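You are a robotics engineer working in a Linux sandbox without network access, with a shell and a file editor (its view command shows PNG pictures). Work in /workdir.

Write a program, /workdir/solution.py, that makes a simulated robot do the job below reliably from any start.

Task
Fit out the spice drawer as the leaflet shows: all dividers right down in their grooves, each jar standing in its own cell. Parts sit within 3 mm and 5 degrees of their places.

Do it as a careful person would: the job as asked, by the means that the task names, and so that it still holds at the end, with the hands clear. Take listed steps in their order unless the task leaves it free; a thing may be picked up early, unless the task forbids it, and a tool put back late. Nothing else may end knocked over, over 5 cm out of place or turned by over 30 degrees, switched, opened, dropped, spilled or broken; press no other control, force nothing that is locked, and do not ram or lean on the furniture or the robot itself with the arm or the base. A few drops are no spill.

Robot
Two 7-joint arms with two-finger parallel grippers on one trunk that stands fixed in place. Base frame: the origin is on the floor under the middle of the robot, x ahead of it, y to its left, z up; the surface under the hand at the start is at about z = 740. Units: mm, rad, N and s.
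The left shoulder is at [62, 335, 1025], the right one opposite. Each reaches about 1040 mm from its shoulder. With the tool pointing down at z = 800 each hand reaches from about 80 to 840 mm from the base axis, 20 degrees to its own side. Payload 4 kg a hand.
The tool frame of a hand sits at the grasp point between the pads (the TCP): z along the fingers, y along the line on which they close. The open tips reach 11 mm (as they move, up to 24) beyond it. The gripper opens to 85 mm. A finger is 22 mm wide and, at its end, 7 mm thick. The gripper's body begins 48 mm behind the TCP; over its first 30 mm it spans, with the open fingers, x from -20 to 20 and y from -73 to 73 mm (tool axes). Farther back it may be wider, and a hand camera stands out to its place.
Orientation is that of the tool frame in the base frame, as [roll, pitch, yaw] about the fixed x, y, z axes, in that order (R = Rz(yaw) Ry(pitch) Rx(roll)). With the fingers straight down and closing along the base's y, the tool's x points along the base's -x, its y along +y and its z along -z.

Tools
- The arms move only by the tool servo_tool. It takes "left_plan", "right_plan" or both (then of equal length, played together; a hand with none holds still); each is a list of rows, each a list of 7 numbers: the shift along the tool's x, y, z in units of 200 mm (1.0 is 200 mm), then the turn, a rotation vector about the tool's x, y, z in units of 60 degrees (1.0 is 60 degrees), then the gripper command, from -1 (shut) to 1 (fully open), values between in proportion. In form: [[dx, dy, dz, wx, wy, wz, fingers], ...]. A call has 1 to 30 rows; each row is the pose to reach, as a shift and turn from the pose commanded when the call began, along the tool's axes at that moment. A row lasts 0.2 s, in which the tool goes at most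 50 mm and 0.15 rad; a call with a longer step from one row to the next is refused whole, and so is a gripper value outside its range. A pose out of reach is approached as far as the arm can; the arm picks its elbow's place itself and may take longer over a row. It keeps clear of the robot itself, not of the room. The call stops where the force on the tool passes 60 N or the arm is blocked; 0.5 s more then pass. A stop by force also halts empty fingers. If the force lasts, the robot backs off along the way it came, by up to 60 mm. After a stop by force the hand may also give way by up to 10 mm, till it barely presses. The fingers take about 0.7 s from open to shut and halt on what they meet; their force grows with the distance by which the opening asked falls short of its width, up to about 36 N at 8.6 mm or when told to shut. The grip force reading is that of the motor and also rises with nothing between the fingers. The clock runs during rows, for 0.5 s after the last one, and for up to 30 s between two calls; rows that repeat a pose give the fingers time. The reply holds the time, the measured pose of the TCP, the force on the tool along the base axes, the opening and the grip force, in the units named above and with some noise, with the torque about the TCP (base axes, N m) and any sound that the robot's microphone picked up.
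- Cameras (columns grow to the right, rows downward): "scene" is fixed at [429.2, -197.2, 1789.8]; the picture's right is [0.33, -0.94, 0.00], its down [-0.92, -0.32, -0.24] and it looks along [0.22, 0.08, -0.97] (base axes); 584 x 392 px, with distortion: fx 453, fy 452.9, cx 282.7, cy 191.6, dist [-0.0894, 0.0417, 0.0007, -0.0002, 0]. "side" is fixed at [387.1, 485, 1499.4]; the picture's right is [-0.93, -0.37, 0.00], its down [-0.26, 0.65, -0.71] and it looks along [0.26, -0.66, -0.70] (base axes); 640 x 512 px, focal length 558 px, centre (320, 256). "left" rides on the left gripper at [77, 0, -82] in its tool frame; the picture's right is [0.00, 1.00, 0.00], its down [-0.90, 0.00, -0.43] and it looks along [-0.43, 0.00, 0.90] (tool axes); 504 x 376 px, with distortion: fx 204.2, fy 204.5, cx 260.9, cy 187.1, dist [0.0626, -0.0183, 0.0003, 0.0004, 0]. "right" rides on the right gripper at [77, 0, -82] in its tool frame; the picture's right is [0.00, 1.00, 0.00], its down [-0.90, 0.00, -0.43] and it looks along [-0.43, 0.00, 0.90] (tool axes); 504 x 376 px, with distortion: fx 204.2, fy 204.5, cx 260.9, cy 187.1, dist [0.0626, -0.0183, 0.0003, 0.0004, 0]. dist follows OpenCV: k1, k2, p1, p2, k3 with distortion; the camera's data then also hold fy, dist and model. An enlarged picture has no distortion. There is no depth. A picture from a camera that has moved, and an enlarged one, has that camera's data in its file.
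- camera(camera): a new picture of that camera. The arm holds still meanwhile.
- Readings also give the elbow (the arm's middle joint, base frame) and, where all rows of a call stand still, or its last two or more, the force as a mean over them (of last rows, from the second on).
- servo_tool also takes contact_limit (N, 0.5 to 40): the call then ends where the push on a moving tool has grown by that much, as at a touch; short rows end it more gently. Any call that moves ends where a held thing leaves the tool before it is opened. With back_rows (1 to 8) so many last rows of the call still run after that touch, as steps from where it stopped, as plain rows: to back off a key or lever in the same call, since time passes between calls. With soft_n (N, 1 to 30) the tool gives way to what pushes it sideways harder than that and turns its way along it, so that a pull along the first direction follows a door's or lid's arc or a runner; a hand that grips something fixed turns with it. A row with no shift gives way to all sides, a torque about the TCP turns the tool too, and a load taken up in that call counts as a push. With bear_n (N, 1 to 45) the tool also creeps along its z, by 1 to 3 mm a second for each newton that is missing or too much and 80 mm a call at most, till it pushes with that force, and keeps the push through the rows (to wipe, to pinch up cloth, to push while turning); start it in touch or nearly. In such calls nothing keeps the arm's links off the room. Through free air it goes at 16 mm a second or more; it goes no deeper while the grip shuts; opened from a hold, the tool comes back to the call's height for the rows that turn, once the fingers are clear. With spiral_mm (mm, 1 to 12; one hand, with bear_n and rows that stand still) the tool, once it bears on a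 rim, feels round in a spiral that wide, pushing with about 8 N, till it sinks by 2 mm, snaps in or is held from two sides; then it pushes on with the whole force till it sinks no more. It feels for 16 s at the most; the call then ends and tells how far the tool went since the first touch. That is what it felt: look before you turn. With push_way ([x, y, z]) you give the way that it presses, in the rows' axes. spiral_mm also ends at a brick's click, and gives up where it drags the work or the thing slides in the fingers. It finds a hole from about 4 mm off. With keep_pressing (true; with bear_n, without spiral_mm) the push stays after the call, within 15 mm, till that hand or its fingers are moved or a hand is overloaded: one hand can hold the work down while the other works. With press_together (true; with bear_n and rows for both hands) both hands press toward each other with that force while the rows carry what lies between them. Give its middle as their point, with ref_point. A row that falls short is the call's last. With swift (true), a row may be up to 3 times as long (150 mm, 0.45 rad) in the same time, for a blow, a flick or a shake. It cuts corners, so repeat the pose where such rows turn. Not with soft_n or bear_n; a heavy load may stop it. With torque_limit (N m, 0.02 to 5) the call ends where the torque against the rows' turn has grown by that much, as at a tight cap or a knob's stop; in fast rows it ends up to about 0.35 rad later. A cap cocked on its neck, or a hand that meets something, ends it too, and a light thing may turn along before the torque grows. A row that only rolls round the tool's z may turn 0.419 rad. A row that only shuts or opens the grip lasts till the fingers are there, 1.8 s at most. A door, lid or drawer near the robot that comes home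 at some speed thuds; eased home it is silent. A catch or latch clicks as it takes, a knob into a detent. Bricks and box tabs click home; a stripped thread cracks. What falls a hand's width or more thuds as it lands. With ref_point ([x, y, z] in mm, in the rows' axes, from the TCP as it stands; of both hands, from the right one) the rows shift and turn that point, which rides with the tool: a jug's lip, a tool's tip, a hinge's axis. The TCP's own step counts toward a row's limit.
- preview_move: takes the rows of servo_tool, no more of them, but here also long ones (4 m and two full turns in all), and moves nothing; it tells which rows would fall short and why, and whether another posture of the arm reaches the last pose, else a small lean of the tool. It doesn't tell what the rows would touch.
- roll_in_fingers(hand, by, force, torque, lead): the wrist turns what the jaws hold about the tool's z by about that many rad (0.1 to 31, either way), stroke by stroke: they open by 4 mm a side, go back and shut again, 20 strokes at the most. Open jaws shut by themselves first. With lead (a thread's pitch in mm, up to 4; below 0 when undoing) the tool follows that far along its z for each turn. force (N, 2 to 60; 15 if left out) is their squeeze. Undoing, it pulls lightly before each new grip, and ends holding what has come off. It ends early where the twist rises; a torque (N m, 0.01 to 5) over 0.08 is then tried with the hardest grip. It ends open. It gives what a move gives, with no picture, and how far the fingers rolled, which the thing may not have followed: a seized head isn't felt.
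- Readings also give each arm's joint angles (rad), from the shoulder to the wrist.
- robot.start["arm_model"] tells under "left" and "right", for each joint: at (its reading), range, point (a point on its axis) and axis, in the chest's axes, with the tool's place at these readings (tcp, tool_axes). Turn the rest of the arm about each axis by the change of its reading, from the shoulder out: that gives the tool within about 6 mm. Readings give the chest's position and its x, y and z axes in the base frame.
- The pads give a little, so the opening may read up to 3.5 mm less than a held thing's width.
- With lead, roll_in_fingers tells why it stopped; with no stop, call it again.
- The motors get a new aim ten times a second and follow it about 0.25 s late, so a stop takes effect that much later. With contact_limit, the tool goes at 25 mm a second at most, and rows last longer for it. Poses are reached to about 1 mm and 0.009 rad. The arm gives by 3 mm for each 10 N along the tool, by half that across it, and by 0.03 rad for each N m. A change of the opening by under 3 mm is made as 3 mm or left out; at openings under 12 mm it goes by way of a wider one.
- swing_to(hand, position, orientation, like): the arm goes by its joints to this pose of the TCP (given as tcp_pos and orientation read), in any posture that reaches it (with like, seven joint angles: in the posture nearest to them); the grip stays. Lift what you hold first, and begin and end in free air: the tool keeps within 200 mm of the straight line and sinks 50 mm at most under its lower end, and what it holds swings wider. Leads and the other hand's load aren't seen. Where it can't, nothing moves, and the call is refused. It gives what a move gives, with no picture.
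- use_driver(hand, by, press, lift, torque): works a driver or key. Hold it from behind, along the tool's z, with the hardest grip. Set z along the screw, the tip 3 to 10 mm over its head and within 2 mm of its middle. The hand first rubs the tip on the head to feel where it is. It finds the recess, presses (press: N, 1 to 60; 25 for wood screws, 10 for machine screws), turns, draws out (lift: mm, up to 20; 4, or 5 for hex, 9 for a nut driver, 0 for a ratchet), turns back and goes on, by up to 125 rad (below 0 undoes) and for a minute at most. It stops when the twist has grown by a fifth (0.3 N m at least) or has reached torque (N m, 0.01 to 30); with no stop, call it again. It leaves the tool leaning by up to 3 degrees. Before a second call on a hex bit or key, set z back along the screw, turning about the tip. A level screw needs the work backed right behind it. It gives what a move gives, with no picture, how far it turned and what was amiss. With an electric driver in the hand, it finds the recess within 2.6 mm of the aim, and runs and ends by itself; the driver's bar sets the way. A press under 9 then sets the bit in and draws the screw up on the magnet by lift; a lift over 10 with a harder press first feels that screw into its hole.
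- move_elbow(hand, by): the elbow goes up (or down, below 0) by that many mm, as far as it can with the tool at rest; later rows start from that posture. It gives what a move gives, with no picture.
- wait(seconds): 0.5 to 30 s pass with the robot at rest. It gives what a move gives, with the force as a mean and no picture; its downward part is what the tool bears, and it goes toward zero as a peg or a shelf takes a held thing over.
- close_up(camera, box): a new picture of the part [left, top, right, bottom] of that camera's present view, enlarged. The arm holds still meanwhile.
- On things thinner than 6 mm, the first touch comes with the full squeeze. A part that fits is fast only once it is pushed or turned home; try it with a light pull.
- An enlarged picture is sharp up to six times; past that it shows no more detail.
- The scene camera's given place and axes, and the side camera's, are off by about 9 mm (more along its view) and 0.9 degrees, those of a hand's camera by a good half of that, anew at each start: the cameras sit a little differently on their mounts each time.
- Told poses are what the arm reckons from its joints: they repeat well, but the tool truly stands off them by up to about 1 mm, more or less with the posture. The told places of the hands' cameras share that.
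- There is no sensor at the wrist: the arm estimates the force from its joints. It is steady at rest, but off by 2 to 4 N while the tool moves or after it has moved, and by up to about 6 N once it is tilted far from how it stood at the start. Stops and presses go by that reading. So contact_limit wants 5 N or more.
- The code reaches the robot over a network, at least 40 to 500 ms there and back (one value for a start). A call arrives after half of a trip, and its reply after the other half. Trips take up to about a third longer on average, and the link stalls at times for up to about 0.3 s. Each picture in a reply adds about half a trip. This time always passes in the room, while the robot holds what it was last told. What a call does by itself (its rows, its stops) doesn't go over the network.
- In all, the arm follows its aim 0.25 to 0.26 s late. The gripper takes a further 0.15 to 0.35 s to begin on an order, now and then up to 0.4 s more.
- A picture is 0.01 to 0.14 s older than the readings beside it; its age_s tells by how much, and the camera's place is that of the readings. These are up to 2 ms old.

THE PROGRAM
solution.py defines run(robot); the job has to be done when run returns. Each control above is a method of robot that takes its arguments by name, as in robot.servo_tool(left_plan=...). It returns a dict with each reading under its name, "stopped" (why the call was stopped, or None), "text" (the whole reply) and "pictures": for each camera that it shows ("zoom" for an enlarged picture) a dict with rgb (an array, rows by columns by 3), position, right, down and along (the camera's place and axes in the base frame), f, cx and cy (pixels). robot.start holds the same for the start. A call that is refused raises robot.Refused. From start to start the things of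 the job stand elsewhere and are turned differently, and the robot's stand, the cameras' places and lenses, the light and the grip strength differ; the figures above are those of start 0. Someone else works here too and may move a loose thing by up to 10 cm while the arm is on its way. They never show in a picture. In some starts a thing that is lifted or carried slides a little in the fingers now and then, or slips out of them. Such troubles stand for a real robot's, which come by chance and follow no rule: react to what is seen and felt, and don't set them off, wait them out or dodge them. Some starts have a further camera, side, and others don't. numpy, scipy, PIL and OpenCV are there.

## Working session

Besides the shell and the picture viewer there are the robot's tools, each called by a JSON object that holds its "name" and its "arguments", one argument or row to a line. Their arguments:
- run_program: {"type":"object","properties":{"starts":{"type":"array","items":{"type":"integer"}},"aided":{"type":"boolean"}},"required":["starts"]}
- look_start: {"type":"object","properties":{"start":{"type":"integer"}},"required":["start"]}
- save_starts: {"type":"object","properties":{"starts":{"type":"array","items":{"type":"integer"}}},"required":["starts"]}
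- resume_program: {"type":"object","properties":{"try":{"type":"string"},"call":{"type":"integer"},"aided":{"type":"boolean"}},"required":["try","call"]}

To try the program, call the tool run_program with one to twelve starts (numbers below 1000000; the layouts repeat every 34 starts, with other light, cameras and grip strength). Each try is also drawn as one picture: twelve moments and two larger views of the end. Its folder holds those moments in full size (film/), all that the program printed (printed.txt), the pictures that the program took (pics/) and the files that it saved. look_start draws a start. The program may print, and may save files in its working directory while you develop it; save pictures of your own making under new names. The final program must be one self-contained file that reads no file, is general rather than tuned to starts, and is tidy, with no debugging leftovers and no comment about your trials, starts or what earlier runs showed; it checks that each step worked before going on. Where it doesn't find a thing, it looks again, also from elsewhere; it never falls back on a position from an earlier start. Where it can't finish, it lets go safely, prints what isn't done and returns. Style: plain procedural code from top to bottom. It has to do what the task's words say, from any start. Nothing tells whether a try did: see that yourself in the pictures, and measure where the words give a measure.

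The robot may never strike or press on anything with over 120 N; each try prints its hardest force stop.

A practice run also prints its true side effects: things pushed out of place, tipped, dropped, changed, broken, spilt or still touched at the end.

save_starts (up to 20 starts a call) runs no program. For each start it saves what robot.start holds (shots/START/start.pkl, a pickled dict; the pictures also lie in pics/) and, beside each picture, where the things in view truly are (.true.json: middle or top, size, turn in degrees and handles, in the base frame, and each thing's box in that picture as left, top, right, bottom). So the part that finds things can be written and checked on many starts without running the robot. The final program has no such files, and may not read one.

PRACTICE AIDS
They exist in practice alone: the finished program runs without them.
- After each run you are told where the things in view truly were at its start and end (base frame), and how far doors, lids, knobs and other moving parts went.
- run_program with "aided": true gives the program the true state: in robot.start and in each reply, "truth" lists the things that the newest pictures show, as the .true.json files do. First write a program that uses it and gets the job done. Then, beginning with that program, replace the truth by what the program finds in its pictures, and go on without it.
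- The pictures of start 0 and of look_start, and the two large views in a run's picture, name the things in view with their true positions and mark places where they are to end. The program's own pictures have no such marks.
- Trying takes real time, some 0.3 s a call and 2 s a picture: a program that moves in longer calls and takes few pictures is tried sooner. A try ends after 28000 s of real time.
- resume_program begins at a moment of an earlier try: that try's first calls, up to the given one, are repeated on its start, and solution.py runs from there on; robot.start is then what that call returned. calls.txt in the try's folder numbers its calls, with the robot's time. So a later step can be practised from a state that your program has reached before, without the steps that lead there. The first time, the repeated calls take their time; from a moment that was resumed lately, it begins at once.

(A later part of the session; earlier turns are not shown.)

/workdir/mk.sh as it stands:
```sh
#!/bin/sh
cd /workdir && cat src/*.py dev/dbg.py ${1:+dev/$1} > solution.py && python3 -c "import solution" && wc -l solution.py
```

```bash
cd /workdir && sed -n 980,1380p solution.py
```

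```text
def guesses_in(job, views, middle, guess_with):
    """First guesses at the missing parts, each as its kind, its pose and the views."""
    guesses = []
    for kind in dict.fromkeys(missing_kinds(job)):
        shifts = grid(spread(PITCH, PITCH) if kind in LENGTH else 0, 0, 0, 0, 0, 0)
        flips = [np.eye(4), upside_down(kind)] if guess_with is fallen_guesses else np.eye(4)
        guesses += [(kind, pose, views) for pose in combined(guess_with(job, views, kind, middle), shifts, flips)]
    return guesses


def rate_guess(job, kind, pose, views):
    """Fits a guess to its views. Returns how sure it then is, and the guess.

    A part is seldom upside down, and less likely to be where the fingers have shut in vain.
    """
    model, boxes = model_of(kind), obstacles(job)
    if not len(in_the_open(job, kind, pose[None], 3)):
        return 0, (kind, pose, views)
    pose, merit = fits_among(views, model, [pose], (4, 4, 3, 0.06, 0.06 if kind in JARS else 0.02, 0.03), boxes)[0]
    merit = merit + 0.1 if kind in JARS else certainty(views, model, pose, boxes)
    in_vain = any(distances(tool[:3, 3], [part_box(kind, pose)]) < 15 for tool in job["failed"])
    merit -= 0.25 * (pose[2, 2] < -0.5) + 0.06 * in_vain
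    return merit * len(in_the_open(job, kind, pose[None])), (kind, pose, views)


def sure_enough(job):
    return SURE - 0.01 * job["setbacks"]


def note_parts(job, guesses, least):
    """Adds the surest guesses to the loose parts, while they are at least so sure. Returns the rest, the best first.

    Each part that is found may hide others of its kind, which are therefore rated anew.
    """
    rated, stale = [(1, guess) for guess in guesses], KINDS
    while True:
        rated = [rate_guess(job, *guess) if guess[0] in stale else (merit, guess)
                 for merit, guess in rated if guess[0] in missing_kinds(job)]
        rated = sorted((rating for rating in rated if rating[0] > 0.4), key=lambda rating: -rating[0])
        if not rated or rated[0][0] < least:
            return [guess for _, guess in rated]
        kind, pose, _ = rated.pop(0)[1]
        job["loose"].append((kind, pose))
        stale = [kind]


def views_around(job, hand, point):
    """Three views of a point by one hand, from different sides, and from other ones after each setback."""
    park(job, OTHER[hand])
    views, swerve = [], 0.3 * np.sin(2 * job["setbacks"])
    for heading, lean in ((-0.9, 0.7), (0.9, 0.7), (0, 0.25)):
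        go_empty(job, hand, viewing_pose(hand, point, SIDE[hand] * (heading + swerve), lean, 300, 0.2))
        views.append(look(job, hand))
    return views


def drawer_views(job, hand):
    """Two views of the drawer and what is in it: from above by this hand, and slantwise by the other."""
    watch(job, OTHER[hand])
    views = [measure_drawer(job, hand), look(job, OTHER[hand], over_drawer(job), 230)]
    align_to_drawer(job, views[1])
    return views


def pose_in_place(job, views, kind, place):
    """A part's pose relative to its place, from what stands out of the drawer; None if it doesn't show there."""
    model, want = model_of(kind), job["drawer"] @ place
    model["edges"] = model["edges"][model["edges"][:, 0, 2] > (-25 if kind in JARS else -1)]
    hidden = drawer_boxes(job["drawer"]) + [part_box(name, job["drawer"] @ seat) for name, seat in job["fitted"]
                                            if not np.allclose(seat, place)]
    slack = (2, 2, 3, 0.003, 0.003, 0.003) if kind in JARS else (0.5, 0.5, 3, 0.003, 0.02, 0.003)
    play = (-1.5, 1.5) if kind in JARS else 0
    pose, merit = fits_among(views, model, want @ grid(play, play, (-1.5, 1.5), 0, 0, 0), slack, hidden)[0]
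    return inverse(want) @ pose if merit > 0.5 else None


def is_seated(job, views, kind, place):
    offset, ends = pose_in_place(job, views, kind, place), [(end * LENGTH.get(kind, 0) / 2, 0, 0) for end in (-1, 1)]
    return offset is not None and np.abs(apply(offset, ends) - ends).max() < SEATED


def look_for_strays(job, looks, doubtful):
    """Searches the views for parts that lie in any way, and then looks again wherever one may be."""
    for views, middle in looks:
        doubtful += note_parts(job, guesses_in(job, views, middle, fallen_guesses), SURE + 0.1)[:20]
    doubtful = note_parts(job, doubtful, SURE + 0.1)
    for _ in range(3):
        if missing_kinds(job) and doubtful:
            middle = middle_of(*doubtful[0][:2])
            near = [np.linalg.norm(middle_of(*guess[:2]) - middle) < 100 for guess in doubtful]
            views = views_around(job, HANDS[int(middle[1] < job["home"][1, 3])], middle)
            guesses = [(kind, pose, views) for (kind, pose, _), is_near in zip(doubtful, near) if is_near]
            note_parts(job, guesses + guesses_in(job, views, middle, fallen_guesses), sure_enough(job))
            doubtful = [guess for guess, is_near in zip(doubtful, near) if not is_near]


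def survey(job):
    """Finds all parts: standing beside the drawer, or else in their places, or else lying near or far."""
    job["loose"], looks, doubtful = [], [], []
    for hand in HANDS:
        middle = apply(job["home"], (0, 0, 40)) + (0, SIDE[hand] * 290, 0)
        if missing_kinds(job):
            looks.append((views_around(job, hand, middle), middle))
            doubtful += note_parts(job, guesses_in(job, *looks[-1], standing_guesses), sure_enough(job))[:20]
    if missing_kinds(job):
        hand = HANDS[job["setbacks"] % 2]
        views = drawer_views(job, hand)
        for kind, place in steps_left(job):
            if kind in missing_kinds(job) and is_seated(job, views, kind, place):
                job["fitted"].append((kind, place))
    if missing_kinds(job):
        look_for_strays(job, [(views_around(job, hand, over_drawer(job)), over_drawer(job)), *looks], doubtful)
    for hand, aside in product(HANDS, (560, 150)):
        middle = apply(job["home"], (0, 0, 20)) + (-100, SIDE[hand] * aside, 0)
        if missing_kinds(job) and job["setbacks"] > 1:
            look_for_strays(job, [(views_around(job, hand, middle), middle)], [])


def look_closely(job, hand, kind, part):
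    """Measures a loose part with the camera of the hand that is above it. Returns its new pose."""
    slack = (3, 3, 1, 0.003, 0.003, 0.003) if kind in JARS else (1, 2.5, 1, 0.005, 0.003, 0.015)
    guesses = part @ grid((0, -4, 4) if kind in JARS else 0, (0, -4, 4), 0, 0, 0, 0)
    seen, merit = fits_among([look(job, hand)], model_of(kind), guesses, slack, obstacles(job, part))[0]
    if merit < 0.5:
        raise Setback(f"the {kind} part is not where it was")
    job["loose"] = [(name, seen if pose is part else pose) for name, pose in job["loose"]]
    return seen


def locate_held(job, views):
    """Measures how the part sits in the fingers, where it may have slid and turned. Returns its pose."""
    (kind, held), tool = job["held"], told_pose(job, job["holder"])
    model, pads, closing = model_of(kind), tool @ frame((0, 0, 10)), np.abs(held[1, :3])
    slack = np.r_[3 - 2 * closing, 0.005 + 0.025 * closing]
    slips = combined(pads, grid(spread(16, 4), 0, np.arange(-12, 33, 4), 0, spread(0.6, 0.035), 0),
                     inverse(pads) @ tool @ held)
    guesses = search(views, model, slips, np.r_[3 - 2.5 * closing, 0.002 + 0.02 * closing], 4)
    kept, moved = (fits_among(views, model, poses, slack, obstacles(job))[0] for poses in ([tool @ held], guesses))
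    pose, merit = moved if moved[1] > kept[1] + 0.03 else kept
    if merit < 0.45:
        raise Setback("it is not clear how the part sits in the fingers")
    job["held"] = kind, inverse(tool) @ pose
    return pose


def work_views(job, hand, kind, pose):
    """Views by both hands of a part that this hand has over or in the drawer.

    The drawer's pose is renewed too, if the hand sees enough of it past the part.
    """
    own, hidden = look(job, hand), [part_box(kind, pose)]
    drawer = see_drawer(job, own, boxes=hidden, anywhere=False)
    if drawer is not None:
        job["drawer"] = level(drawer)
    watch(job, OTHER[hand])
    slantwise = look(job, OTHER[hand], (over_drawer(job) + middle_of(kind, pose)) / 2, 250)
    align_to_drawer(job, slantwise, hidden)
    return [own, slantwise]


def measure_held(job, hand):
    kind, held = job["held"]
    return locate_held(job, work_views(job, hand, kind, told_pose(job, hand) @ held))


# ---------------------------------------------------------------- planning

def tips_at(position, lean, width, heading=0.0):
    """The tool's pose that has the ends of the fingers, shut to `width`, at this position."""
    return hand_pose(position, heading, lean) @ frame((0, 0, -tip_depth(width)))


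@lru_cache
def top_grips(kind):
    """Ways to hold a part for putting it in, the best first, each as its cost and the tool's pose on the part."""
    offsets = {"long": {0: 0, -54: 9, 54: 9, -27: 7, 27: 7, -76: 18, 76: 18},
               "short": {27: 0, -27: 2, -81: 18, 81: 18}}.get(kind, {0: 0})
    sinks = {31: 0, 19: 14} if kind in JARS else {36: 0, 30: 6, 24: 16, 16: 36, 11: 46, 7: 75}
    leans = {0: 18, 10: 9, 15: 4, 20: 0, 25: 3, 30: 8, 35: 15, 40: 23, 45: 33}
    grips, width = [], width_in(kind, np.eye(4))
    for lean, sink, offset in product(leans, sinks, offsets):
        angle = np.radians(lean)
        grip = tips_at((offset + sink * np.tan(angle) / 2, 0, -sink), angle, width)
        if apply(grip, [(-20, 0, -50), (-38, 0, -85)])[:, 2].min() > 12:
            grips.append((leans[lean] + sinks[sink] + offsets[offset], grip))
    return sorted(grips, key=lambda grip: grip[0])


def twists_for(kind, lean):
    """The angles by which the jaws may stand askew to a part that leans so much out of their plane."""
    is_leaning = kind in LENGTH and 0.1 < abs(lean) < 2 * MAX_TWIST
    return np.clip(lean, -MAX_TWIST, MAX_TWIST) * np.array([0, 0.5, 1] if is_leaning else [0])


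def upper_grips(kind, part):
    """Ways to take a part by the end that is up, the best first.

    Each is its cost, the turn about its foot by which the shutting jaws raise the part, and their grip on it then.
    """
    flip = upside_down(kind) if part[2, 2] < 0 else np.eye(4)
    foot, grips = flip @ frame((0, 0, -height_of(kind))), []
    for twist in twists_for(kind, wrap(np.arctan2(-part[2, 1], part[2, 2]), np.pi)):
        righting = foot @ frame(turn=(twist, 0, 0)) @ inverse(foot)
        grips += [(cost + 40 * abs(twist), righting, flip @ grip) for cost, grip in top_grips(kind)
                  if not twist or apply(grip, (0, 0, tip_depth(THICK)))[2] < -20]
    return sorted(grips, key=lambda grip: grip[0])


def side_grips(kind, part):
    """Ways to take a part that lies, in the same form: a divider by its long edges, a jar by its lower half."""
    grips = []
    for twist in twists_for(kind, -np.arctan2(part[2, 2], abs(part[2, 1]))):
        if kind in JARS:
            side, offsets, sinks = frame((0, 0, -64), (0, np.pi / 2, 0)), (0, -10), {14: 0, 8: 5, 3: 14}
        else:
            side = frame((0, 0, -DIVIDER_HEIGHT / 2), (np.pi / 2 + twist, 0, 0))
            side = side @ frame((0, 0, -DIVIDER_HEIGHT / 2 * abs(np.sin(twist))))
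            offsets, sinks = spread(LENGTH[kind] / 2 - 20, 13.5), {20: 0, 11: 4, 2.8: 14, 1: 26}
        for lean, sink, offset, heading in product(spread(0.7, 0.23), sinks, offsets, (0, np.pi)):
            grip = side @ tips_at((offset, 0, 11 * abs(np.sin(lean)) - sink), lean, width_in(kind, side), heading)
            cost = sinks[sink] + (0.15 * abs(offset) + 20 * abs(lean)) * (3 if sink < 5 else 1) + 50 * abs(twist)
            if sink < 15 or abs(twist) < 0.2:
                grips.append((cost, np.eye(4), grip))
    return grips


def play_for(righting):
    """How much wider than a part the jaws have to go round it."""
    return PICK_PLAY + 2 * DIVIDER_HEIGHT * abs(righting[1, 2])


def hover_of(kind, grip):
    """How far above its seat a part is let go: the fingers on a jar stop at the rim, and it slides down its cell."""
    room = JAR_HEIGHT - ENTRY + apply(grip, gripper_points(2 * JAR_RADIUS))[:, 2].min()
    return 5.5 - room if kind in JARS and room < 2.5 else 0.0


@lru_cache
def turns_of(kind):
    """The turns about its upright that leave a part's shape as it is."""
    return grid(0, 0, 0, 0, 0, np.radians(np.arange(0, 360, 15 if kind in JARS else 180)))


def best_turn(job, hand, kind, grip, pose, boxes, opened_by):
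    """The cost, and the turn of a part at `pose`, with which a grip suits the hand best; None if none does."""
    tools, best = pose @ turns_of(kind) @ grip, None
    lift, ground = max(CLEAR_Z - lowest_of(kind, pose), 20), min(job["drawer"][2, 3], lowest_of(kind, pose) + 1)
    boxes = [*boxes, box(np.eye(4), (0, -2000, 0), (2000, 2000, ground - GRAZE))]
    points = np.concatenate([gripper_points(width_in(kind, grip) + more) for more in (0, opened_by)])
    costs = 0.02 * wrist_distance(hand, tools) + np.abs(yaw_of(tools)) + 30 * np.abs(tools[:, 2, 1])
    costs[~(reachable(hand, tools) & reachable(hand, raised(tools, lift)))] = np.inf
    for index in np.argsort(costs):
        if costs[index] < (best[0] if best else np.inf):
            approach = np.array([backed_off(tools[index], by) for by in (0, 20, 45, 75, 110)])
            room = min(clearance(approach[:-1], points, boxes).min(),
                       clearance(approach[-1], gripper_points(OPEN), boxes))
            failures = sum(np.less(gap_between(tools[index], tool), (12, 0.2)).all() for tool in job["failed"])
            cost = costs[index] + 4 * max(0, 5.5 - room) + 15 * failures
            if room > 1.5 and (best is None or cost < best[0]):
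                best = cost, turns_of(kind)[index]
    return best


def best_pick(job, hand, kind, grip, part, righting, boxes):
    return best_turn(job, hand, kind, grip, part @ righting, boxes + holder_boxes(job["stands"]), play_for(righting))


def best_put(job, hand, kind, grip, place, boxes):
    return best_turn(job, hand, kind, grip, raised(job["drawer"] @ place, hover_of(kind, grip)), boxes, 8)


def plan_direct(job, kind, part, place):
    """The easiest way for one hand to take a part to its place, or None."""
    boxes, best = obstacles(job, part), None
    for (cost, righting, grip), hand in product(upper_grips(kind, part), HANDS):
        cost += (30 if kind in JARS else 12) * is_across(job, hand, part)
        if best is None or cost + 20 < best["cost"]:
            pick = best_pick(job, hand, kind, grip, part, righting, boxes)
            put = pick and best_put(job, hand, kind, grip, place, boxes)
            if put and (best is None or cost + put[0] + pick[0] < best["cost"]):
                best = {"cost": cost + put[0] + pick[0], "hand": hand, "kind": kind, "part": part,
                        "righting": righting, "grip": pick[1] @ grip, "goal": place @ put[1] @ inverse(pick[1])}
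    return best


def is_across(job, hand, part):
    return SIDE[hand] * (part - job["drawer"])[1, 3] < -60


def hands_apart(kind, first, second):
    """How far two hands on one part stay from each other, while the second comes and the first goes."""
    openings = [width_in(kind, grip) + HANDOVER_PLAY for grip in (first, second)]
    coming, going = (combined(grip, grid(0, 0, (0, -25, -50), 0, 0, 0)) for grip in (second, first))
    return min(clearance(coming, gripper_points(openings[1]), gripper_boxes(first, openings[0])).min(),
               clearance(going, gripper_points(openings[0]), gripper_boxes(second, openings[1])).min())


def plan_meeting(job, giver, kind, first, second):
    """The cost, and the part's pose over the drawer, at which the other hand best takes it over; or None."""
    taker = OTHER[giver]
    slants = np.array([hand_pose((0, 0, 0), *angles)
                       for angles in product(spread(1.6, 0.2), spread(0.9, 0.15), spread(0.9, 0.15))])
    poses = slants[slants[:, 2, 2] < -0.55] @ inverse(second)
    poses = poses[(poses @ first)[:, 2, 2] < -0.55]
    poses[:, :3, 3] -= middle_of(kind, poses)
    poses[:, 2, 3] += CLEAR_Z + 15 - lowest_of(kind, poses)
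    shifts = grid((0, -50, -100), spread(60, 60), 0, 0, 0, 0)
    poses = combined(frame(job["drawer"][:3, 3] * (1, 1, 0)), shifts, poses)
    gives, takes = poses @ first, poses @ second
    apart = SIDE[giver] * (wrist_of(gives) - wrist_of(takes))[:, 1]
    costs = (0.05 * np.linalg.norm((middle_of(kind, poses) - job["drawer"][:3, 3])[:, :2], axis=1) - 0.05 * apart
             + sum(60 * (1 + tools[:, 2, 2]) ** 2 + 3 * yaw_of(tools) ** 2 for tools in (gives, takes)))
    fine = apart > 220
    for hand, tools in ((giver, gives), (taker, takes)):
        fine &= reachable(hand, tools) & reachable(hand, tools @ frame((0, 0, -110)))
        fine[fine] = apply(tools[fine], gripper_points(OPEN))[:, :, 2].min(1) > CLEAR_Z - 10
    return (costs[fine].min(), poses[fine][costs[fine].argmin()]) if fine.any() else None


def plan_handover(job, kind, part, place):
    """The easiest way for one hand to lift a part that lies, and for the other to take it over and put it in."""
    boxes, options = obstacles(job, part), []
    grips = side_grips(kind, part) + upper_grips(kind, part)[:200]
    for giver in HANDS:
        picks, puts = [], []
        for cost, righting, grip in grips:
            pick = best_pick(job, giver, kind, grip, part, righting, boxes)
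            picks += [(cost + pick[0] + 12 * is_across(job, giver, part), righting, pick[1] @ grip)] if pick else []
        for cost, grip in top_grips(kind):
            put = best_put(job, OTHER[giver], kind, grip, place, boxes)
            puts += [(cost + put[0], turn @ grip, place @ put[1] @ inverse(turn))
                     for turn in (turns_of(kind)[::3 if kind in JARS else 1] if put else ())]
        options += [(pick[0] + put[0], giver, *pick[1:], *put[1:]) for pick, put in product(picks, puts)]
    plans, options = [], sorted(options, key=lambda option: option[0])
    for cost, giver, righting, first, second, goal in options[:1000] + options[1000::len(options) // 2000 + 1]:
        meeting = hands_apart(kind, first, second) > 10 and plan_meeting(job, giver, kind, first, second)
        if meeting:
            plans.append({"cost": 100 + cost + meeting[0], "hand": giver, "kind": kind, "part": part,
                          "righting": righting, "grip": first, "meeting": meeting[1], "second": second, "goal": goal})
        if len(plans) == 30:
            break
    return min(plans, key=lambda plan: plan["cost"], default=None)


def is_astray(job, kind, pose):
    """Whether a loose part does not simply stand on the mat."""
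    return pose[2, 2] < np.cos(0.08) or lowest_of(kind, pose) > job["drawer"][2, 3] + 6


def is_loaded(job):
    """Whether a loose part lies in the drawer or on it."""
    inside = [box(job["drawer"], (-HALF_U - WALL, PANEL_FRONT, 0), (HALF_U + WALL, HALF_V + WALL, 200))]
    return any(clearance(pose, body_points(kind), inside) < 0 for kind, pose in job["loose"])


def plan_step(job, kind, place):
    """The easiest way to fill a place with a loose part of its kind, or None. One that is astray goes first."""
    parts = [part for name, part in job["loose"] if name == kind]
    astray = [part for part in parts if is_astray(job, kind, part)]
    others = [] if astray and is_loaded(job) else parts
    for planner, some in ((plan_direct, astray), (plan_handover, astray), (plan_direct, others)):
        plans = [plan for plan in (planner(job, kind, part, place) for part in some) if plan]
        if plans:
            return min(plans, key=lambda plan: plan["cost"])
    return None


def plan_drag(job, kind, part, place):
    """The hand, and its poses, with which shut fingers draw a divider sideways to where it can be taken; or None."""
    job, options = {**job, "loose": [thing for thing in job["loose"] if thing[1] is not part]}, []
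    for by in (-45, -25, 25, 45):
        shifts = np.array([frame(share * by * np.cross(part[:3, 0], (0, 0, 1))) for share in np.linspace(0, 1, 6)])
        is_free = len(in_the_open(job, kind, shifts @ part, 2)) == len(shifts)
        plan = is_free and plan_handover(job, kind, shifts[-1] @ part, place)
        for hand, heading, lean in product(HANDS, spread(1.6, 0.4), (0, 0.2, 0.4)) if plan else ():
            poses = shifts @ tips_at(middle_of(kind, part) + (0, 0, 5), lean, 0, heading)
            if (reachable(hand, np.r_[poses, raised(poses, 110)]).all()
                    and clearance(poses, gripper_points(0), obstacles(job)).min() > 3):
                options.append((plan["cost"] + 0.05 * wrist_distance(hand, poses[0]) + 30 * lean, hand, poses))
    return min(options, key=lambda option: option[0])[1:] if options else None


def cost_of_rest(job):
    """The cost of the hardest step that is left, and much more for each step that can't be done."""
    job, costs, hopeless = {**job, "fitted": list(job["fitted"])}, [0], 0
    for kind, place in steps_left(job):
        plan = plan_step(job, kind, place)
        hopeless += plan is None
        if plan:
            costs.append(plan["cost"])
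            job["loose"] = [(name, pose) for name, pose in job["loose"] if pose is not plan["part"]]
            job["fitted"].append((kind, place))
    return max(costs) + 300 * hopeless


def drawer_outline():
    along, u, v = np.linspace(-1, 1, 13), HALF_U + WALL, HALF_V + WALL
    points = [*product(along * u, [v]), *product((-u, u), along * HALF_V),
              *product(along * PANEL_HALF, (PANEL_BACK, PANEL_FRONT)), (0, PANEL_FRONT - 22)]
```

```bash
cd /workdir && sed -n 1380,1790p solution.py
```

```text
              *product(along * PANEL_HALF, (PANEL_BACK, PANEL_FRONT)), (0, PANEL_FRONT - 22)]
    return np.array([(x, y, z) for x, y in points for z in (5, 20, 45)])


def plan_drawer(job):
    """Where the drawer should stand for the rest of the job: as it is, or nearer the robot and away from the parts."""
    here, parts = job["drawer"], [part_box(*thing) for thing in job["stands"] + job["loose"]]
    cost, best, room = cost_of_rest(job), here, clearance(here, drawer_outline(), parts)
    for shift in sorted(job["home"][0, 3] - here[0, 3] - np.linspace(0, MAX_SLIDE, 8), key=abs):
        if cost < 56 + 0.1 * abs(shift):
            break
        stands = [frame((shift, aside, 0)) @ here for aside in sorted(spread(40, 10), key=abs)]
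        stand = max(stands, key=lambda pose: min(clearance(pose, drawer_outline(), parts), 38))
        if gap_between(stand, here)[0] > 12 and clearance(stand, drawer_outline(), parts) > min(room, 10):
            trial = cost_of_rest({**job, "drawer": stand}) + 6 + 0.1 * abs(shift)
            if trial < cost:
                cost, best = trial, stand
    return best


# ---------------------------------------------------------------- the drawer

def plan_push(job, way):
    """The hand, its pose and its opening with which two fingers against a wall slide the drawer along `way`."""
    sides = [job["drawer"] @ upright(0, 0, WALL_TOP, quarter * np.pi / 2) for quarter in range(4)]
    ahead = int(np.argmax([side[:3, 0] @ way for side in sides]))
    behind = (ahead + 2) % 4
    inner, opening = (HALF_V, OPEN) if ahead % 2 else (HALF_U, 52.0)
    outer = -PANEL_FRONT if behind == 3 else inner + WALL
    options = []
    for hand, face, depth, lean, flip in product(HANDS, (inner, -outer), (28, 15), (0, 0.15, 0.3), (0, np.pi)):
        pose = sides[ahead] @ tips_at((face - 11 - depth * lean - PUSH_GAP, 0, -depth), lean, opening, flip)
        ends = pose, frame(way) @ pose
        room = min(clearance(pose, gripper_points(opening), obstacles(job)),
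                   clearance(ends[1], gripper_points(opening), [part_box(*part) for part in job["loose"]]))
        if room > 3 and reachable(hand, raised(np.array(ends), depth + 25)).all():
            cost = wrist_distance(hand, pose) + 400 * lean + 100 * (face < 0) - 3 * depth
            options.append((cost, hand, pose, opening))
    if not options:
        raise Setback("no hand can slide the drawer")
    return min(options, key=lambda option: option[0])[1:] + (sides[ahead][:3, 0],)


def slide_drawer(job, stand, tolerance):
    """Slides the drawer over the mat to within `tolerance` of a stand."""
    for _ in range(5):
        way = (stand - job["drawer"])[:3, 3] * (1, 1, 0)
        if np.linalg.norm(way) < tolerance:
            return
        hand, pose, opening, ahead = plan_push(job, way)
        along = way @ ahead * ahead
        aside = (way - along) * min(1, 0.3 * np.linalg.norm(along) / (np.linalg.norm(way - along) + 1e-6))
        park(job, OTHER[hand])
        before = job["drawer"]
        measure_drawer(job, hand)
        if gap_between(before, job["drawer"])[0] < 4:
            go_empty(job, hand, at_height(pose, over_drawer(job)[2] + 25 + tip_depth(opening)))
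            set_jaws(job, hand, opening)
            if not try_move(job, hand, pose, step=10, contact_limit=10):
                touching = frame((PUSH_GAP + 1) * ahead) @ pose
                pushed = frame(along + aside + PUSH_GIVE * ahead) @ touching
                try_move(job, hand, touching, pushed, step=5, contact_limit=30)
                move(job, hand, frame(-5 * ahead) @ told_pose(job, hand))
                job["drawer"] = frame((told_pose(job, hand) - pose)[:3, 3] * (1, 1, 0)) @ job["drawer"]
            move(job, hand, within_reach(hand, raised(job["aim"][hand], 70)), step=15)
            measure_drawer(job, hand)
    raise Setback("the drawer does not slide to where it should")


# ---------------------------------------------------------------- fitting a part

def grips(job, hand, kind, grip):
    """Whether the fingers have halted at the width of the part."""
    return max(0, width_in(kind, grip) - SQUEEZE) + 1.3 < width_of(job, hand) < width_in(kind, grip) + 3


def is_holding(job):
    return job["holder"] is not None and grips(job, job["holder"], *job["held"])


def close_on(job, hand, kind, part, grip):
    """Brings the open jaws round a part and shuts them. If that fails, the same grip is shunned from then on."""
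    tool = part @ grip
    job["failed"].append(tool)
    move(job, hand, tool, step=10, contact_limit=10)
    set_jaws(job, hand, max(0, width_in(kind, grip) - SQUEEZE))
    if not grips(job, hand, kind, grip):
        raise Setback("the fingers have missed the part")
    job["failed"].pop()
    shift = (inverse(told_pose(job, hand)) @ tool)[:3, 3] * (1, 0, 1)
    job["holder"], job["held"] = hand, (kind, frame(shift) @ inverse(grip))


def pick_up(job, plan):
    """Takes a loose part, looking on the way down whether it is still there, and lifts it off."""
    hand, kind, part, righting, grip = (plan[key] for key in ("hand", "kind", "part", "righting", "grip"))
    (park if is_across(job, hand, part) or is_astray(job, kind, part) else watch)(job, OTHER[hand])
    go_empty(job, hand, within_reach(hand, backed_off(part @ righting @ grip, 110)))
    part = look_closely(job, hand, kind, part)
    set_jaws(job, hand, width_in(kind, grip) + play_for(righting))
    settle(job, hand, backed_off(part @ righting @ grip, 55))
    part = look_closely(job, hand, kind, part)
    close_on(job, hand, kind, part @ righting, grip)
    job["loose"], job["taken from"] = [(name, pose) for name, pose in job["loose"] if pose is not part], part
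    move(job, hand, raised(job["aim"][hand], 25), step=12)


def low_road(job, hand):
    """Poses that take a held jar low over the mat up to the drawer, so that it stays on the mat if it falls.

    They keep away from the mat's open edges, and go round the racks' holders, on which the jar would topple.
    """
    kind, held = job["held"]
    height = lowest_of(kind, job["aim"][hand] @ held) - MAT_Z
    if kind not in JARS or height > JAR_LIFT:
        return []
    poses = grid(spread(300, 8), spread(300, 8), JAR_LIFT - height, 0, 0, 0) @ job["aim"][hand]
    start, spots = len(poses) // 2, middle_of(kind, poses @ held)
    spots[:, 2] = MAT_Z + 5
    room = np.minimum(clearance(poses, gripper_points(2 * JAR_RADIUS), obstacles(job)),
                      clearance(poses @ held, body_points(kind), obstacles(job)) - JAR_RADIUS)
    free = (room > min(room[start] - 1, 18)) & reachable(hand, poses) & reachable(hand, raised(poses, 90))
    middle = np.mean([pose[0, 3] for name, pose in job["stands"] if name in LENGTH] or [job["home"][0, 3]])
    risk = 1 + ((spots[:, 0] - middle) / 60) ** 2 + np.maximum(0, 48 - distances(spots, holder_boxes(job["stands"])))
    tree = KDTree(spots)
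    steps = tree.sparse_distance_matrix(tree, 18).multiply(np.where(free, risk, 1e6))
    costs, before = dijkstra(steps, indices=start, return_predecessors=True)
    path = [np.argmin(costs + 100 * risk + 30 * distances(spots, drawer_boxes(job["drawer"])))]
    while path[-1] != start:
        path.append(before[path[-1]])
    return list(poses[[start, *path[:-1:2][::-1]]])


def hand_over(job, plan):
    """Passes the held part, above the drawer, to the other hand, which takes it by its top."""
    giver, taker, kind, grip = plan["hand"], OTHER[plan["hand"]], plan["kind"], plan["second"]
    move(job, giver, *way_to(job, giver, plan["meeting"] @ plan["grip"], low_road(job, giver)))
    go_empty(job, taker, plan["meeting"] @ grip @ frame((0, 0, -110)))
    set_jaws(job, taker, width_in(kind, grip) + HANDOVER_PLAY)
    part = locate_held(job, [look(job, hand) for hand in HANDS])
    if hands_apart(kind, inverse(job["held"][1]), grip) < 4 or not reachable(taker, part @ grip):
        raise Setback("the other hand cannot take the part as it is held")
    settle(job, taker, part @ grip @ frame((0, 0, -60)))
    close_on(job, taker, kind, locate_held(job, [look(job, hand) for hand in HANDS]), grip)
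    set_jaws(job, giver, width_of(job, giver) + HANDOVER_PLAY)
    move(job, giver, job["aim"][giver] @ frame((0, 0, -90)), step=15)
    park(job, giver)
    watch(job, giver)


def seat_for(job, hand, goal):
    """The hand's pose at which the part, as it now sits in the fingers, is home."""
    kind, held = job["held"]
    seat = job["drawer"] @ goal @ inverse(held)
    lowest = raised(seat, hover_of(kind, inverse(held)))
    if (clearance(lowest, gripper_points(width_in(kind, held)), obstacles(job)) < -1
            or abs(yaw_of(seat)) > MAX_HEADING + 0.5 or wrist_distance(hand, raised(seat, ENTRY)) > WRIST_REACH + 12):
        raise Setback("the part cannot be put in as it is held")
    return seat


def line_up(job, hand, goal):
    """Brings the held part exactly over its place, just above the drawer's rim."""
    kind, was_close = job["held"][0], False
    ends = [(end * LENGTH.get(kind, 0) / 2, 0, -height_of(kind)) for end in (-1, 1)]
    for _ in range(6):
        pose = measure_held(job, hand)
        seat = seat_for(job, hand, goal)
        miss = np.abs(apply(inverse(job["drawer"] @ goal) @ pose, ends) - ends)
        job["aim"][hand] = told_pose(job, hand)
        if miss[:, :2].max() > 8:
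            high = raised(seat, CLEAR_Z - MAT_Z - FLOOR)
            move(job, hand, raised(job["aim"][hand], max(0, CLEAR_Z - apply(pose, ends)[:, 2].min())), high, step=20)
            was_close = False
            continue
        settle(job, hand, raised(seat, ENTRY + 7), apply(job["held"][1], ends))
        if was_close:
            return
        was_close = True
    raise Setback("the part does not come to rest over its place")


def press_home(job, hand, seat):
    """Pushes the held part down until it bears, or as far as the fingers fit. Returns whether it has got there."""
    hover = hover_of(job["held"][0], inverse(job["held"][1]))
    for aside in (0, 0, 1, -1):
        across = frame(aside * seat[:3, 1])
        try_move(job, hand, across @ raised(seat, hover or -9), step=5, contact_limit=13)
        short_by = (told_pose(job, hand) - seat)[2, 3] - hover
        if short_by < 2.5 or not is_holding(job):
            break
    return short_by < 3.5 and is_holding(job)


def put_in(job, hand, goal):
    """Lowers the held part into its place, checking that it has entered before it is pushed on."""
    kind = job["held"][0]
    for _ in range(4):
        line_up(job, hand, goal)
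        try_move(job, hand, raised(job["aim"][hand], -19 if kind in LENGTH else -27), step=2.5, contact_limit=20)
        pose = measure_held(job, hand)
        offset = inverse(job["drawer"] @ goal) @ pose
        if offset[2, 3] < ENTRY - 4 and np.linalg.norm(offset[:2, 3]) < 4 and offset[2, 2] > np.cos(0.035):
            job["aim"][hand] = told_pose(job, hand)
            seat = seat_for(job, hand, goal)
            if press_home(job, hand, seat):
                return
        above_seat = (told_pose(job, hand) @ job["held"][1] - job["drawer"] @ goal)[2, 3]
        move(job, hand, raised(told_pose(job, hand), ENTRY + 25 - above_seat), step=10)
    raise Setback("the part does not go home")


def release(job, hand):
    try_move(job, hand, raised(told_pose(job, hand), 0.5))
    set_jaws(job, hand, min(OPEN, width_of(job, hand) + 9))
    if job["holder"] == hand:
        job["holder"] = job["held"] = None


def withdraw(job, hand):
    try_move(job, hand, backed_off(job["aim"][hand], 55), step=15)


def centre_jar(job, hand, kind, place):
    """Takes a jar that stands off the middle of its cell, between the open fingers, again and sets it right."""
    for _ in range(3):
        offset = pose_in_place(job, work_views(job, hand, kind, job["drawer"] @ place), kind, place)
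        if offset is None or np.linalg.norm(offset[:2, 3]) < 1.3 or abs(offset[2, 3]) > SEATED:
            return
        held = inverse(told_pose(job, hand)) @ job["drawer"] @ place @ frame(offset[:3, 3])
        held[1, 3] = 0
        job["aim"][hand] = told_pose(job, hand)
        set_jaws(job, hand, 2 * JAR_RADIUS - SQUEEZE)
        job["holder"], job["held"] = hand, (kind, held)
        seat = job["drawer"] @ place @ inverse(held)
        settle(job, hand, raised(seat, 3))
        try_move(job, hand, raised(job["aim"][hand], -9), step=2, contact_limit=6)
        release(job, hand)


def put_down(job):
    """Stands the held part where one of its kind stood, or else lays it where it was taken from or where it is."""
    hand, (kind, held) = job["holder"], job["held"]
    spots = np.array([pose for name, pose in job["stands"] if name == kind]).reshape(-1, 4, 4)
    spots = sorted(in_the_open(job, kind, spots, -12), key=lambda spot: gap_between(spot, job["taken from"])[0])
    for spot in [*spots, job["taken from"]]:
        choice = best_turn(job, hand, kind, inverse(held), spot, obstacles(job), 8)
        if choice:
            above = raised(spot @ choice[1] @ inverse(held), 35)
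            if not try_move(job, hand, *way_to(job, hand, above)):
                settle(job, hand, above)
            break
    height = lowest_of(kind, told_pose(job, hand) @ held) - TABLE_Z
    try_move(job, hand, raised(job["aim"][hand], -height - 5), step=5, contact_limit=10)
    release(job, hand)
    withdraw(job, hand)


def free_divider(job, kind, place):
    """Draws a divider that lies where the jaws can't get round it into the open, with the fingertips on its face."""
    lying = [part for name, part in job["loose"] if name == kind and abs(part[2, 1]) > 0.5]
    for hand, poses in filter(None, (plan_drag(job, kind, part, place) for part in lying)):
        park(job, OTHER[hand])
        go_empty(job, hand, raised(poses[0], 110))
        set_jaws(job, hand, 0)
        if try_move(job, hand, raised(poses[0], -15), step=5, contact_limit=6):
            try_move(job, hand, frame((poses[-1] - poses[0])[:3, 3]) @ job["aim"][hand], step=3, bear_n=10)
        job["aim"][hand] = told_pose(job, hand)
        move(job, hand, raised(job["aim"][hand], 60), step=15)
        return


def fit_part(job, kind, place):
    """Fills one place with a loose part of its kind."""
    plan = plan_step(job, kind, place)
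    if plan is None:
        if kind in LENGTH:
            free_divider(job, kind, place)
        raise Setback(f"no {kind} part can be taken to its place")
    hand = OTHER[plan["hand"]] if "meeting" in plan else plan["hand"]
    if job["measured by"] != hand:
        watch(job, OTHER[hand])
        measure_drawer(job, hand)
    pick_up(job, plan)
    if "meeting" in plan:
        hand_over(job, plan)
    above = raised(seat_for(job, hand, plan["goal"]), CLEAR_Z - MAT_Z - FLOOR)
    move(job, hand, *way_to(job, hand, above, low_road(job, hand)))
    put_in(job, hand, plan["goal"])
    release(job, hand)
    if kind in JARS:
        centre_jar(job, hand, kind, place)
    withdraw(job, hand)
    if not is_seated(job, drawer_views(job, hand), kind, place):
        raise Setback(f"the {kind} part does not sit in its place")
    job["fitted"].append((kind, place))
    if len(job["fitted"]) > job["most fitted"]:
        job["most fitted"], job["setbacks"] = len(job["fitted"]), 0


# ---------------------------------------------------------------- the job

def new_job(robot):
    """All that is known about the robot and the kit."""
    job = {"robot": robot, "now": robot.start, "jaws": dict.fromkeys(HANDS, OPEN), "holder": None, "held": None,
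           "lens": {hand: make_view(robot.start["pictures"][hand]) for hand in HANDS}, "calibrated": set(),
           "mount": dict.fromkeys(CAMERAS, np.eye(4)), "gains": dict.fromkeys(CAMERAS, np.ones(3)),
           "drawer": None, "home": None, "measured by": None, "stands": [], "loose": [], "fitted": [],
           "taken from": None, "failed": [], "setbacks": 0, "most fitted": 0}
    job["aim"] = {hand: told_pose(job, hand) for hand in HANDS}
    for hand in HANDS:
        job["lens"][hand]["pose"] = inverse(job["aim"][hand]) @ job["lens"][hand]["pose"]
    return job


def clear_hands(job):
    """Puts down what is held, and takes both hands off the work and out to the sides."""
    if not is_holding(job):
        job["holder"] = job["held"] = None
    for hand in HANDS:
        if hand != job["holder"] and job["jaws"][hand] < OPEN:
            release(job, hand)
            withdraw(job, hand)
            park(job, hand)
    if job["holder"] is not None:
        put_down(job)
    for hand in HANDS:
        park(job, hand)


def take_stock(job):
    """Finds the drawer and all parts afresh."""
    find_drawer(job)
    if len(job["calibrated"]) == len(HANDS):
        hand = HANDS[job["setbacks"] % 2]
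        park(job, OTHER[hand])
        measure_drawer(job, hand)
    for hand in HANDS:
        if hand not in job["calibrated"]:
            calibrate(job, hand)
    if job["home"] is None:
        job["home"] = job["drawer"]
    survey(job)
    job["stands"] += [(kind, pose) for kind, pose in job["loose"] if not is_astray(job, kind, pose)
                      and all(gap_between(pose, other)[0] > 20 for _, other in job["stands"])]


def check_drawer(job):
    """Looks from both sides whether every part sits in its place.

    One that doesn't is to be fitted again, unless it is a long divider, which the short ones hold down.
    """
    doubtful = job["fitted"]
    for hand in HANDS:
        if doubtful:
            views = drawer_views(job, hand)
            doubtful = [step for step in doubtful if not is_seated(job, views, *step)]
    if doubtful:
        job["fitted"] = [step for step in job["fitted"]
                         if step[0] == "long" or all(step is not other for other in doubtful)]
        raise Setback(f"a {doubtful[0][0]} part does not sit in its place")


def fit_out(job):
    """Does what is left of the job, beginning with a fresh look at everything."""
    clear_hands(job)
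    take_stock(job)
    if missing_kinds(job) and job["setbacks"] < MAX_SETBACKS / 2:
        raise Setback(f"a {missing_kinds(job)[0]} part is not to be seen")
    stand = job["drawer"] if missing_kinds(job) or is_loaded(job) else plan_drawer(job)
    if stand is not job["drawer"]:
        slide_drawer(job, stand, 10)
        if any(is_astray(job, *part) for part in job["loose"]):
            survey(job)
    while steps_left(job):
        fit_part(job, *steps_left(job)[0])
    slide_drawer(job, job["home"], 25)
    check_drawer(job)
    clear_hands(job)


def slide_back(job):
    if job["home"] is not None:
        slide_drawer(job, job["home"], 25)


def attempt(job, work):
    """Does a piece of work. Returns whether it got through."""
    try:
        work(job)
    except (Setback, job["robot"].Refused) as trouble:
        print(f"Setback: {trouble}.")
        job["setbacks"] += 1
        return False
    return True


def run(robot):
    job = new_job(robot)
    while job["setbacks"] < MAX_SETBACKS:
        if attempt(job, fit_out):
            print("The drawer is fitted out.")
            return
    if attempt(job, clear_hands):
        attempt(job, slide_back)
    attempt(job, clear_hands)
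    left = [kind + (" jar" if kind in JARS else " divider") for kind, _ in steps_left(job)]
    print("Not done:", ", ".join(left) or "sliding the drawer back and checking it")
```

```bash
cd /workdir && cat dev/inj.py && ./mk.sh inj.py
```

```text
INJECT = {"long": 0.5, "short": 0.5}
SALT = 7
MAX_SETBACKS = 4
1928 solution.py
```

{"name": "run_program", "arguments": {
  "starts": [92,93,94,95,96,97],
  "aided": true
}}

```text
start 92: the program ran to its end; ended at 1286 s after 555 calls; force stops 0; side effects: none; picture: runs/038_start92/film.png
truly, at the start (base frame, mm): spice drawer middle [648.0, -88.0, 800.0], turned -89.0 degrees; long divider middle [639.0, 112.0, 782.0], turned 1.0 degrees; long divider middle [638.0, 155.0, 782.0], turned 1.0 degrees; long divider middle [638.0, 198.0, 782.0], turned 1.0 degrees; short divider middle [646.0, -288.0, 782.0], turned 1.0 degrees; short divider middle [647.0, -331.0, 782.0], turned 1.0 degrees; short divider middle [647.0, -374.0, 782.0], turned 1.0 degrees; short divider middle [648.0, -417.0, 782.0], turned 1.0 degrees; chili jar middle [751.0, 266.0, 799.0], turned -109.0 degrees; mustard jar middle [675.0, 264.0, 799.0], turned -97.0 degrees; parsley jar middle [585.0, 257.0, 799.0], turned -152.0 degrees; pepper jar middle [505.0, 264.0, 799.0], turned -54.0 degrees; spice drawer kit board middle [643.0, -88.0, 754.0], turned -89.0 degrees
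truly, at the end (base frame, mm): spice drawer middle [648.0, -88.0, 800.0], turned -89.0 degrees; long divider middle [674.0, 119.0, 771.0], turned 14.0 degrees; long divider middle [667.0, -88.0, 794.0], turned -89.0 degrees; long divider middle [613.0, -88.0, 794.0], turned 91.0 degrees; short divider middle [667.0, -60.0, 794.0], turned 1.0 degrees; short divider middle [666.0, -6.0, 794.0], turned 1.0 degrees; short divider middle [668.0, -115.0, 794.0], turned 1.0 degrees; short divider middle [669.0, -169.0, 794.0], turned 1.0 degrees; chili jar middle [747.0, 23.0, 811.0], turned -166.0 degrees; mustard jar middle [747.0, -31.0, 811.0], turned -112.0 degrees; parsley jar middle [749.0, -85.0, 811.0], turned 167.0 degrees; pepper jar middle [750.0, -140.0, 811.0], turned -93.0 degrees

start 93: the program ran to its end; ended at 1991 s after 754 calls; force stops 0; side effects: none; picture: runs/038_start93/film.png
truly, at the start (base frame, mm): spice drawer middle [543.0, -99.0, 800.0], turned 172.0 degrees; long divider middle [576.0, 105.0, 782.0], turned 1.0 degrees; long divider middle [576.0, 148.0, 782.0], turned 1.0 degrees; long divider middle [576.0, 191.0, 782.0], turned 1.0 degrees; short divider middle [580.0, -295.0, 782.0], turned 1.0 degrees; short divider middle [581.0, -338.0, 782.0], turned 1.0 degrees; short divider middle [581.0, -381.0, 782.0], turned 1.0 degrees; short divider middle [581.0, -424.0, 782.0], turned 1.0 degrees; chili jar middle [689.0, 258.0, 799.0], turned -109.0 degrees; mustard jar middle [613.0, 257.0, 799.0], turned -97.0 degrees; parsley jar middle [537.0, 256.0, 799.0], turned -85.0 degrees; pepper jar middle [461.0, 255.0, 799.0], turned -73.0 degrees; spice drawer kit board middle [578.0, -95.0, 754.0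], turned -89.0 degrees
truly, at the end (base frame, mm): spice drawer middle [543.0, -99.0, 800.0], turned 172.0 degrees; long divider middle [541.0, -119.0, 794.0], turned -8.0 degrees; long divider middle [533.0, -172.0, 794.0], turned -8.0 degrees; long divider middle [548.0, -65.0, 794.0], turned -8.0 degrees; short divider middle [514.0, -115.0, 794.0], turned 82.0 degrees; short divider middle [621.0, -130.0, 794.0], turned 82.0 degrees; short divider middle [567.0, -122.0, 794.0], turned 82.0 degrees; short divider middle [461.0, -108.0, 794.0], turned -98.0 degrees; chili jar middle [637.0, -214.0, 811.0], turned -127.0 degrees; mustard jar middle [582.0, -207.0, 811.0], turned -123.0 degrees; parsley jar middle [530.0, -199.0, 811.0], turned -112.0 degrees; pepper jar middle [476.0, -192.0, 811.0], turned -102.0 degrees

start 94: the program ran to its end; ended at 2146 s after 762 calls; force stops 0; side effects: none; picture: runs/038_start94/film.png
truly, at the start (base frame, mm): spice drawer middle [735.0, -48.0, 800.0], turned -91.0 degrees; long divider middle [732.0, 152.0, 782.0], turned -1.0 degrees; long divider middle [732.0, 195.0, 782.0], turned -1.0 degrees; long divider middle [733.0, 238.0, 782.0], turned -1.0 degrees; short divider middle [728.0, -248.0, 782.0], turned -1.0 degrees; short divider middle [728.0, -291.0, 782.0], turned -1.0 degrees; short divider middle [727.0, -334.0, 782.0], turned -1.0 degrees; short divider middle [727.0, -377.0, 782.0], turned -1.0 degrees; chili jar middle [842.0, 283.0, 799.0], turned -175.0 degrees; mustard jar middle [769.0, 316.0, 799.0], turned 63.0 degrees; parsley jar middle [695.0, 304.0, 799.0], turned -87.0 degrees; pepper jar middle [634.0, 303.0, 799.0], turned -1.0 degrees; spice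 drawer kit board middle [730.0, -48.0, 754.0], turned -91.0 degrees
truly, at the end (base frame, mm): spice drawer middle [732.0, -41.0, 800.0], turned -90.0 degrees; long divider middle [806.0, -41.0, 794.0], turned -90.0 degrees; long divider middle [752.0, -41.0, 794.0], turned -90.0 degrees; long divider middle [698.0, -41.0, 794.0], turned -90.0 degrees; short divider middle [752.0, -122.0, 794.0], turned 0.0 degrees; short divider middle [752.0, -68.0, 794.0], turned -180.0 degrees; short divider middle [752.0, 40.0, 794.0], turned 0.0 degrees; short divider middle [752.0, -14.0, 794.0], turned 0.0 degrees; chili jar middle [833.0, 67.0, 811.0], turned 144.0 degrees; mustard jar middle [831.0, 13.0, 811.0], turned 55.0 degrees; parsley jar middle [833.0, -41.0, 811.0], turned -143.0 degrees; pepper jar middle [833.0, -95.0, 811.0], turned -46.0 degrees

start 95: the program ran to its end; ended at 3007 s after 761 calls; force stops 0; side effects: none; picture: runs/038_start95/film.png
truly, at the start (base frame, mm): spice drawer middle [664.0, 41.0, 800.0], turned -91.0 degrees; long divider middle [664.0, 241.0, 782.0], turned -1.0 degrees; long divider middle [665.0, 284.0, 782.0], turned -1.0 degrees; long divider middle [666.0, 327.0, 782.0], turned -1.0 degrees; short divider middle [654.0, -159.0, 782.0], turned -1.0 degrees; short divider middle [653.0, -202.0, 782.0], turned -1.0 degrees; short divider middle [652.0, -245.0, 782.0], turned -1.0 degrees; short divider middle [651.0, -288.0, 782.0], turned -1.0 degrees; chili jar middle [768.0, 381.0, 799.0], turned -171.0 degrees; mustard jar middle [706.0, 392.0, 799.0], turned -99.0 degrees; parsley jar middle [630.0, 394.0, 799.0], turned -87.0 degrees; pepper jar middle [554.0, 396.0, 799.0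], turned -75.0 degrees; spice drawer kit board middle [659.0, 41.0, 754.0], turned -91.0 degrees
truly, at the end (base frame, mm): spice drawer middle [665.0, 63.0, 800.0], turned -91.0 degrees; long divider middle [685.0, 62.0, 794.0], turned -91.0 degrees; long divider middle [739.0, 62.0, 794.0], turned -91.0 degrees; long divider middle [631.0, 63.0, 794.0], turned -91.0 degrees; short divider middle [689.0, 126.0, 835.0], turned -3.0 degrees; short divider middle [686.0, 90.0, 858.0], turned -1.0 degrees; short divider middle [686.0, 143.0, 794.0], turned -1.0 degrees; short divider middle [682.0, 77.0, 828.0], turned -1.0 degrees; chili jar middle [768.0, 382.0, 799.0], turned -171.0 degrees; mustard jar middle [706.0, 392.0, 799.0], turned -99.0 degrees; parsley jar middle [630.0, 394.0, 799.0], turned -87.0 degrees; pepper jar middle [554.0, 396.0, 799.0], turned -75.0 degrees

start 96: the program ran to its end; ended at 1127 s after 503 calls; force stops 0; side effects: none; picture: runs/038_start96/film.png
truly, at the start (base frame, mm): spice drawer middle [626.0, -23.0, 800.0], turned 88.0 degrees; long divider middle [691.0, 169.0, 782.0], turned -2.0 degrees; long divider middle [693.0, 212.0, 782.0], turned -2.0 degrees; long divider middle [695.0, 255.0, 782.0], turned -2.0 degrees; short divider middle [675.0, -230.0, 782.0], turned -2.0 degrees; short divider middle [673.0, -273.0, 782.0], turned -2.0 degrees; short divider middle [671.0, -316.0, 782.0], turned -2.0 degrees; short divider middle [669.0, -359.0, 782.0], turned -2.0 degrees; chili jar middle [812.0, 316.0, 799.0], turned -112.0 degrees; mustard jar middle [736.0, 319.0, 799.0], turned -100.0 degrees; parsley jar middle [660.0, 323.0, 799.0], turned -88.0 degrees; pepper jar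 middle [564.0, 329.0, 799.0], turned 123.0 degrees; spice drawer kit board middle [683.0, -31.0, 754.0], turned -92.0 degrees
truly, at the end (base frame, mm): spice drawer middle [626.0, -23.0, 800.0], turned 88.0 degrees; long divider middle [606.0, -22.0, 794.0], turned -92.0 degrees; long divider middle [552.0, -21.0, 794.0], turned 88.0 degrees; long divider middle [660.0, -24.0, 794.0], turned -92.0 degrees; short divider middle [608.0, 59.0, 794.0], turned -2.0 degrees; short divider middle [607.0, 4.0, 794.0], turned -2.0 degrees; short divider middle [604.0, -104.0, 794.0], turned -2.0 degrees; short divider middle [606.0, -49.0, 794.0], turned -2.0 degrees; chili jar middle [523.0, -129.0, 811.0], turned -178.0 degrees; mustard jar middle [524.0, -73.0, 811.0], turned -131.0 degrees; parsley jar middle [525.0, -20.0, 811.0], turned -152.0 degrees; pepper jar middle [527.0, 34.0, 811.0], turned 62.0 degrees

start 97: the program ran to its end; ended at 1541 s after 638 calls; force stops 0; side effects: none; picture: runs/038_start97/film.png
truly, at the start (base frame, mm): spice drawer middle [707.0, -55.0, 800.0], turned -87.0 degrees; long divider middle [693.0, 144.0, 782.0], turned 3.0 degrees; long divider middle [691.0, 187.0, 782.0], turned 3.0 degrees; long divider middle [689.0, 230.0, 782.0], turned 3.0 degrees; short divider middle [712.0, -255.0, 782.0], turned 3.0 degrees; short divider middle [714.0, -298.0, 782.0], turned 3.0 degrees; short divider middle [716.0, -341.0, 782.0], turned 3.0 degrees; short divider middle [718.0, -384.0, 782.0], turned 3.0 degrees; chili jar middle [800.0, 301.0, 799.0], turned -107.0 degrees; mustard jar middle [724.0, 298.0, 799.0], turned -95.0 degrees; parsley jar middle [648.0, 294.0, 799.0], turned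 -83.0 degrees; pepper jar middle [572.0, 291.0, 799.0], turned -71.0 degrees
truly, at the end (base frame, mm): spice drawer middle [689.0, -42.0, 800.0], turned -88.0 degrees; long divider middle [709.0, -41.0, 794.0], turned -88.0 degrees; long divider middle [763.0, -39.0, 794.0], turned -88.0 degrees; long divider middle [655.0, -44.0, 794.0], turned -88.0 degrees; short divider middle [710.0, -68.0, 794.0], turned 2.0 degrees; short divider middle [712.0, -122.0, 794.0], turned 2.0 degrees; short divider middle [706.0, 39.0, 794.0], turned 2.0 degrees; short divider middle [708.0, -15.0, 794.0], turned 2.0 degrees; chili jar middle [786.0, 69.0, 811.0], turned -159.0 degrees; mustard jar middle [787.0, 15.0, 811.0], turned -120.0 degrees; parsley jar middle [790.0, -38.0, 811.0], turned -127.0 degrees; pepper jar middle [793.0, -92.0, 811.0], turned -119.0 degrees
```

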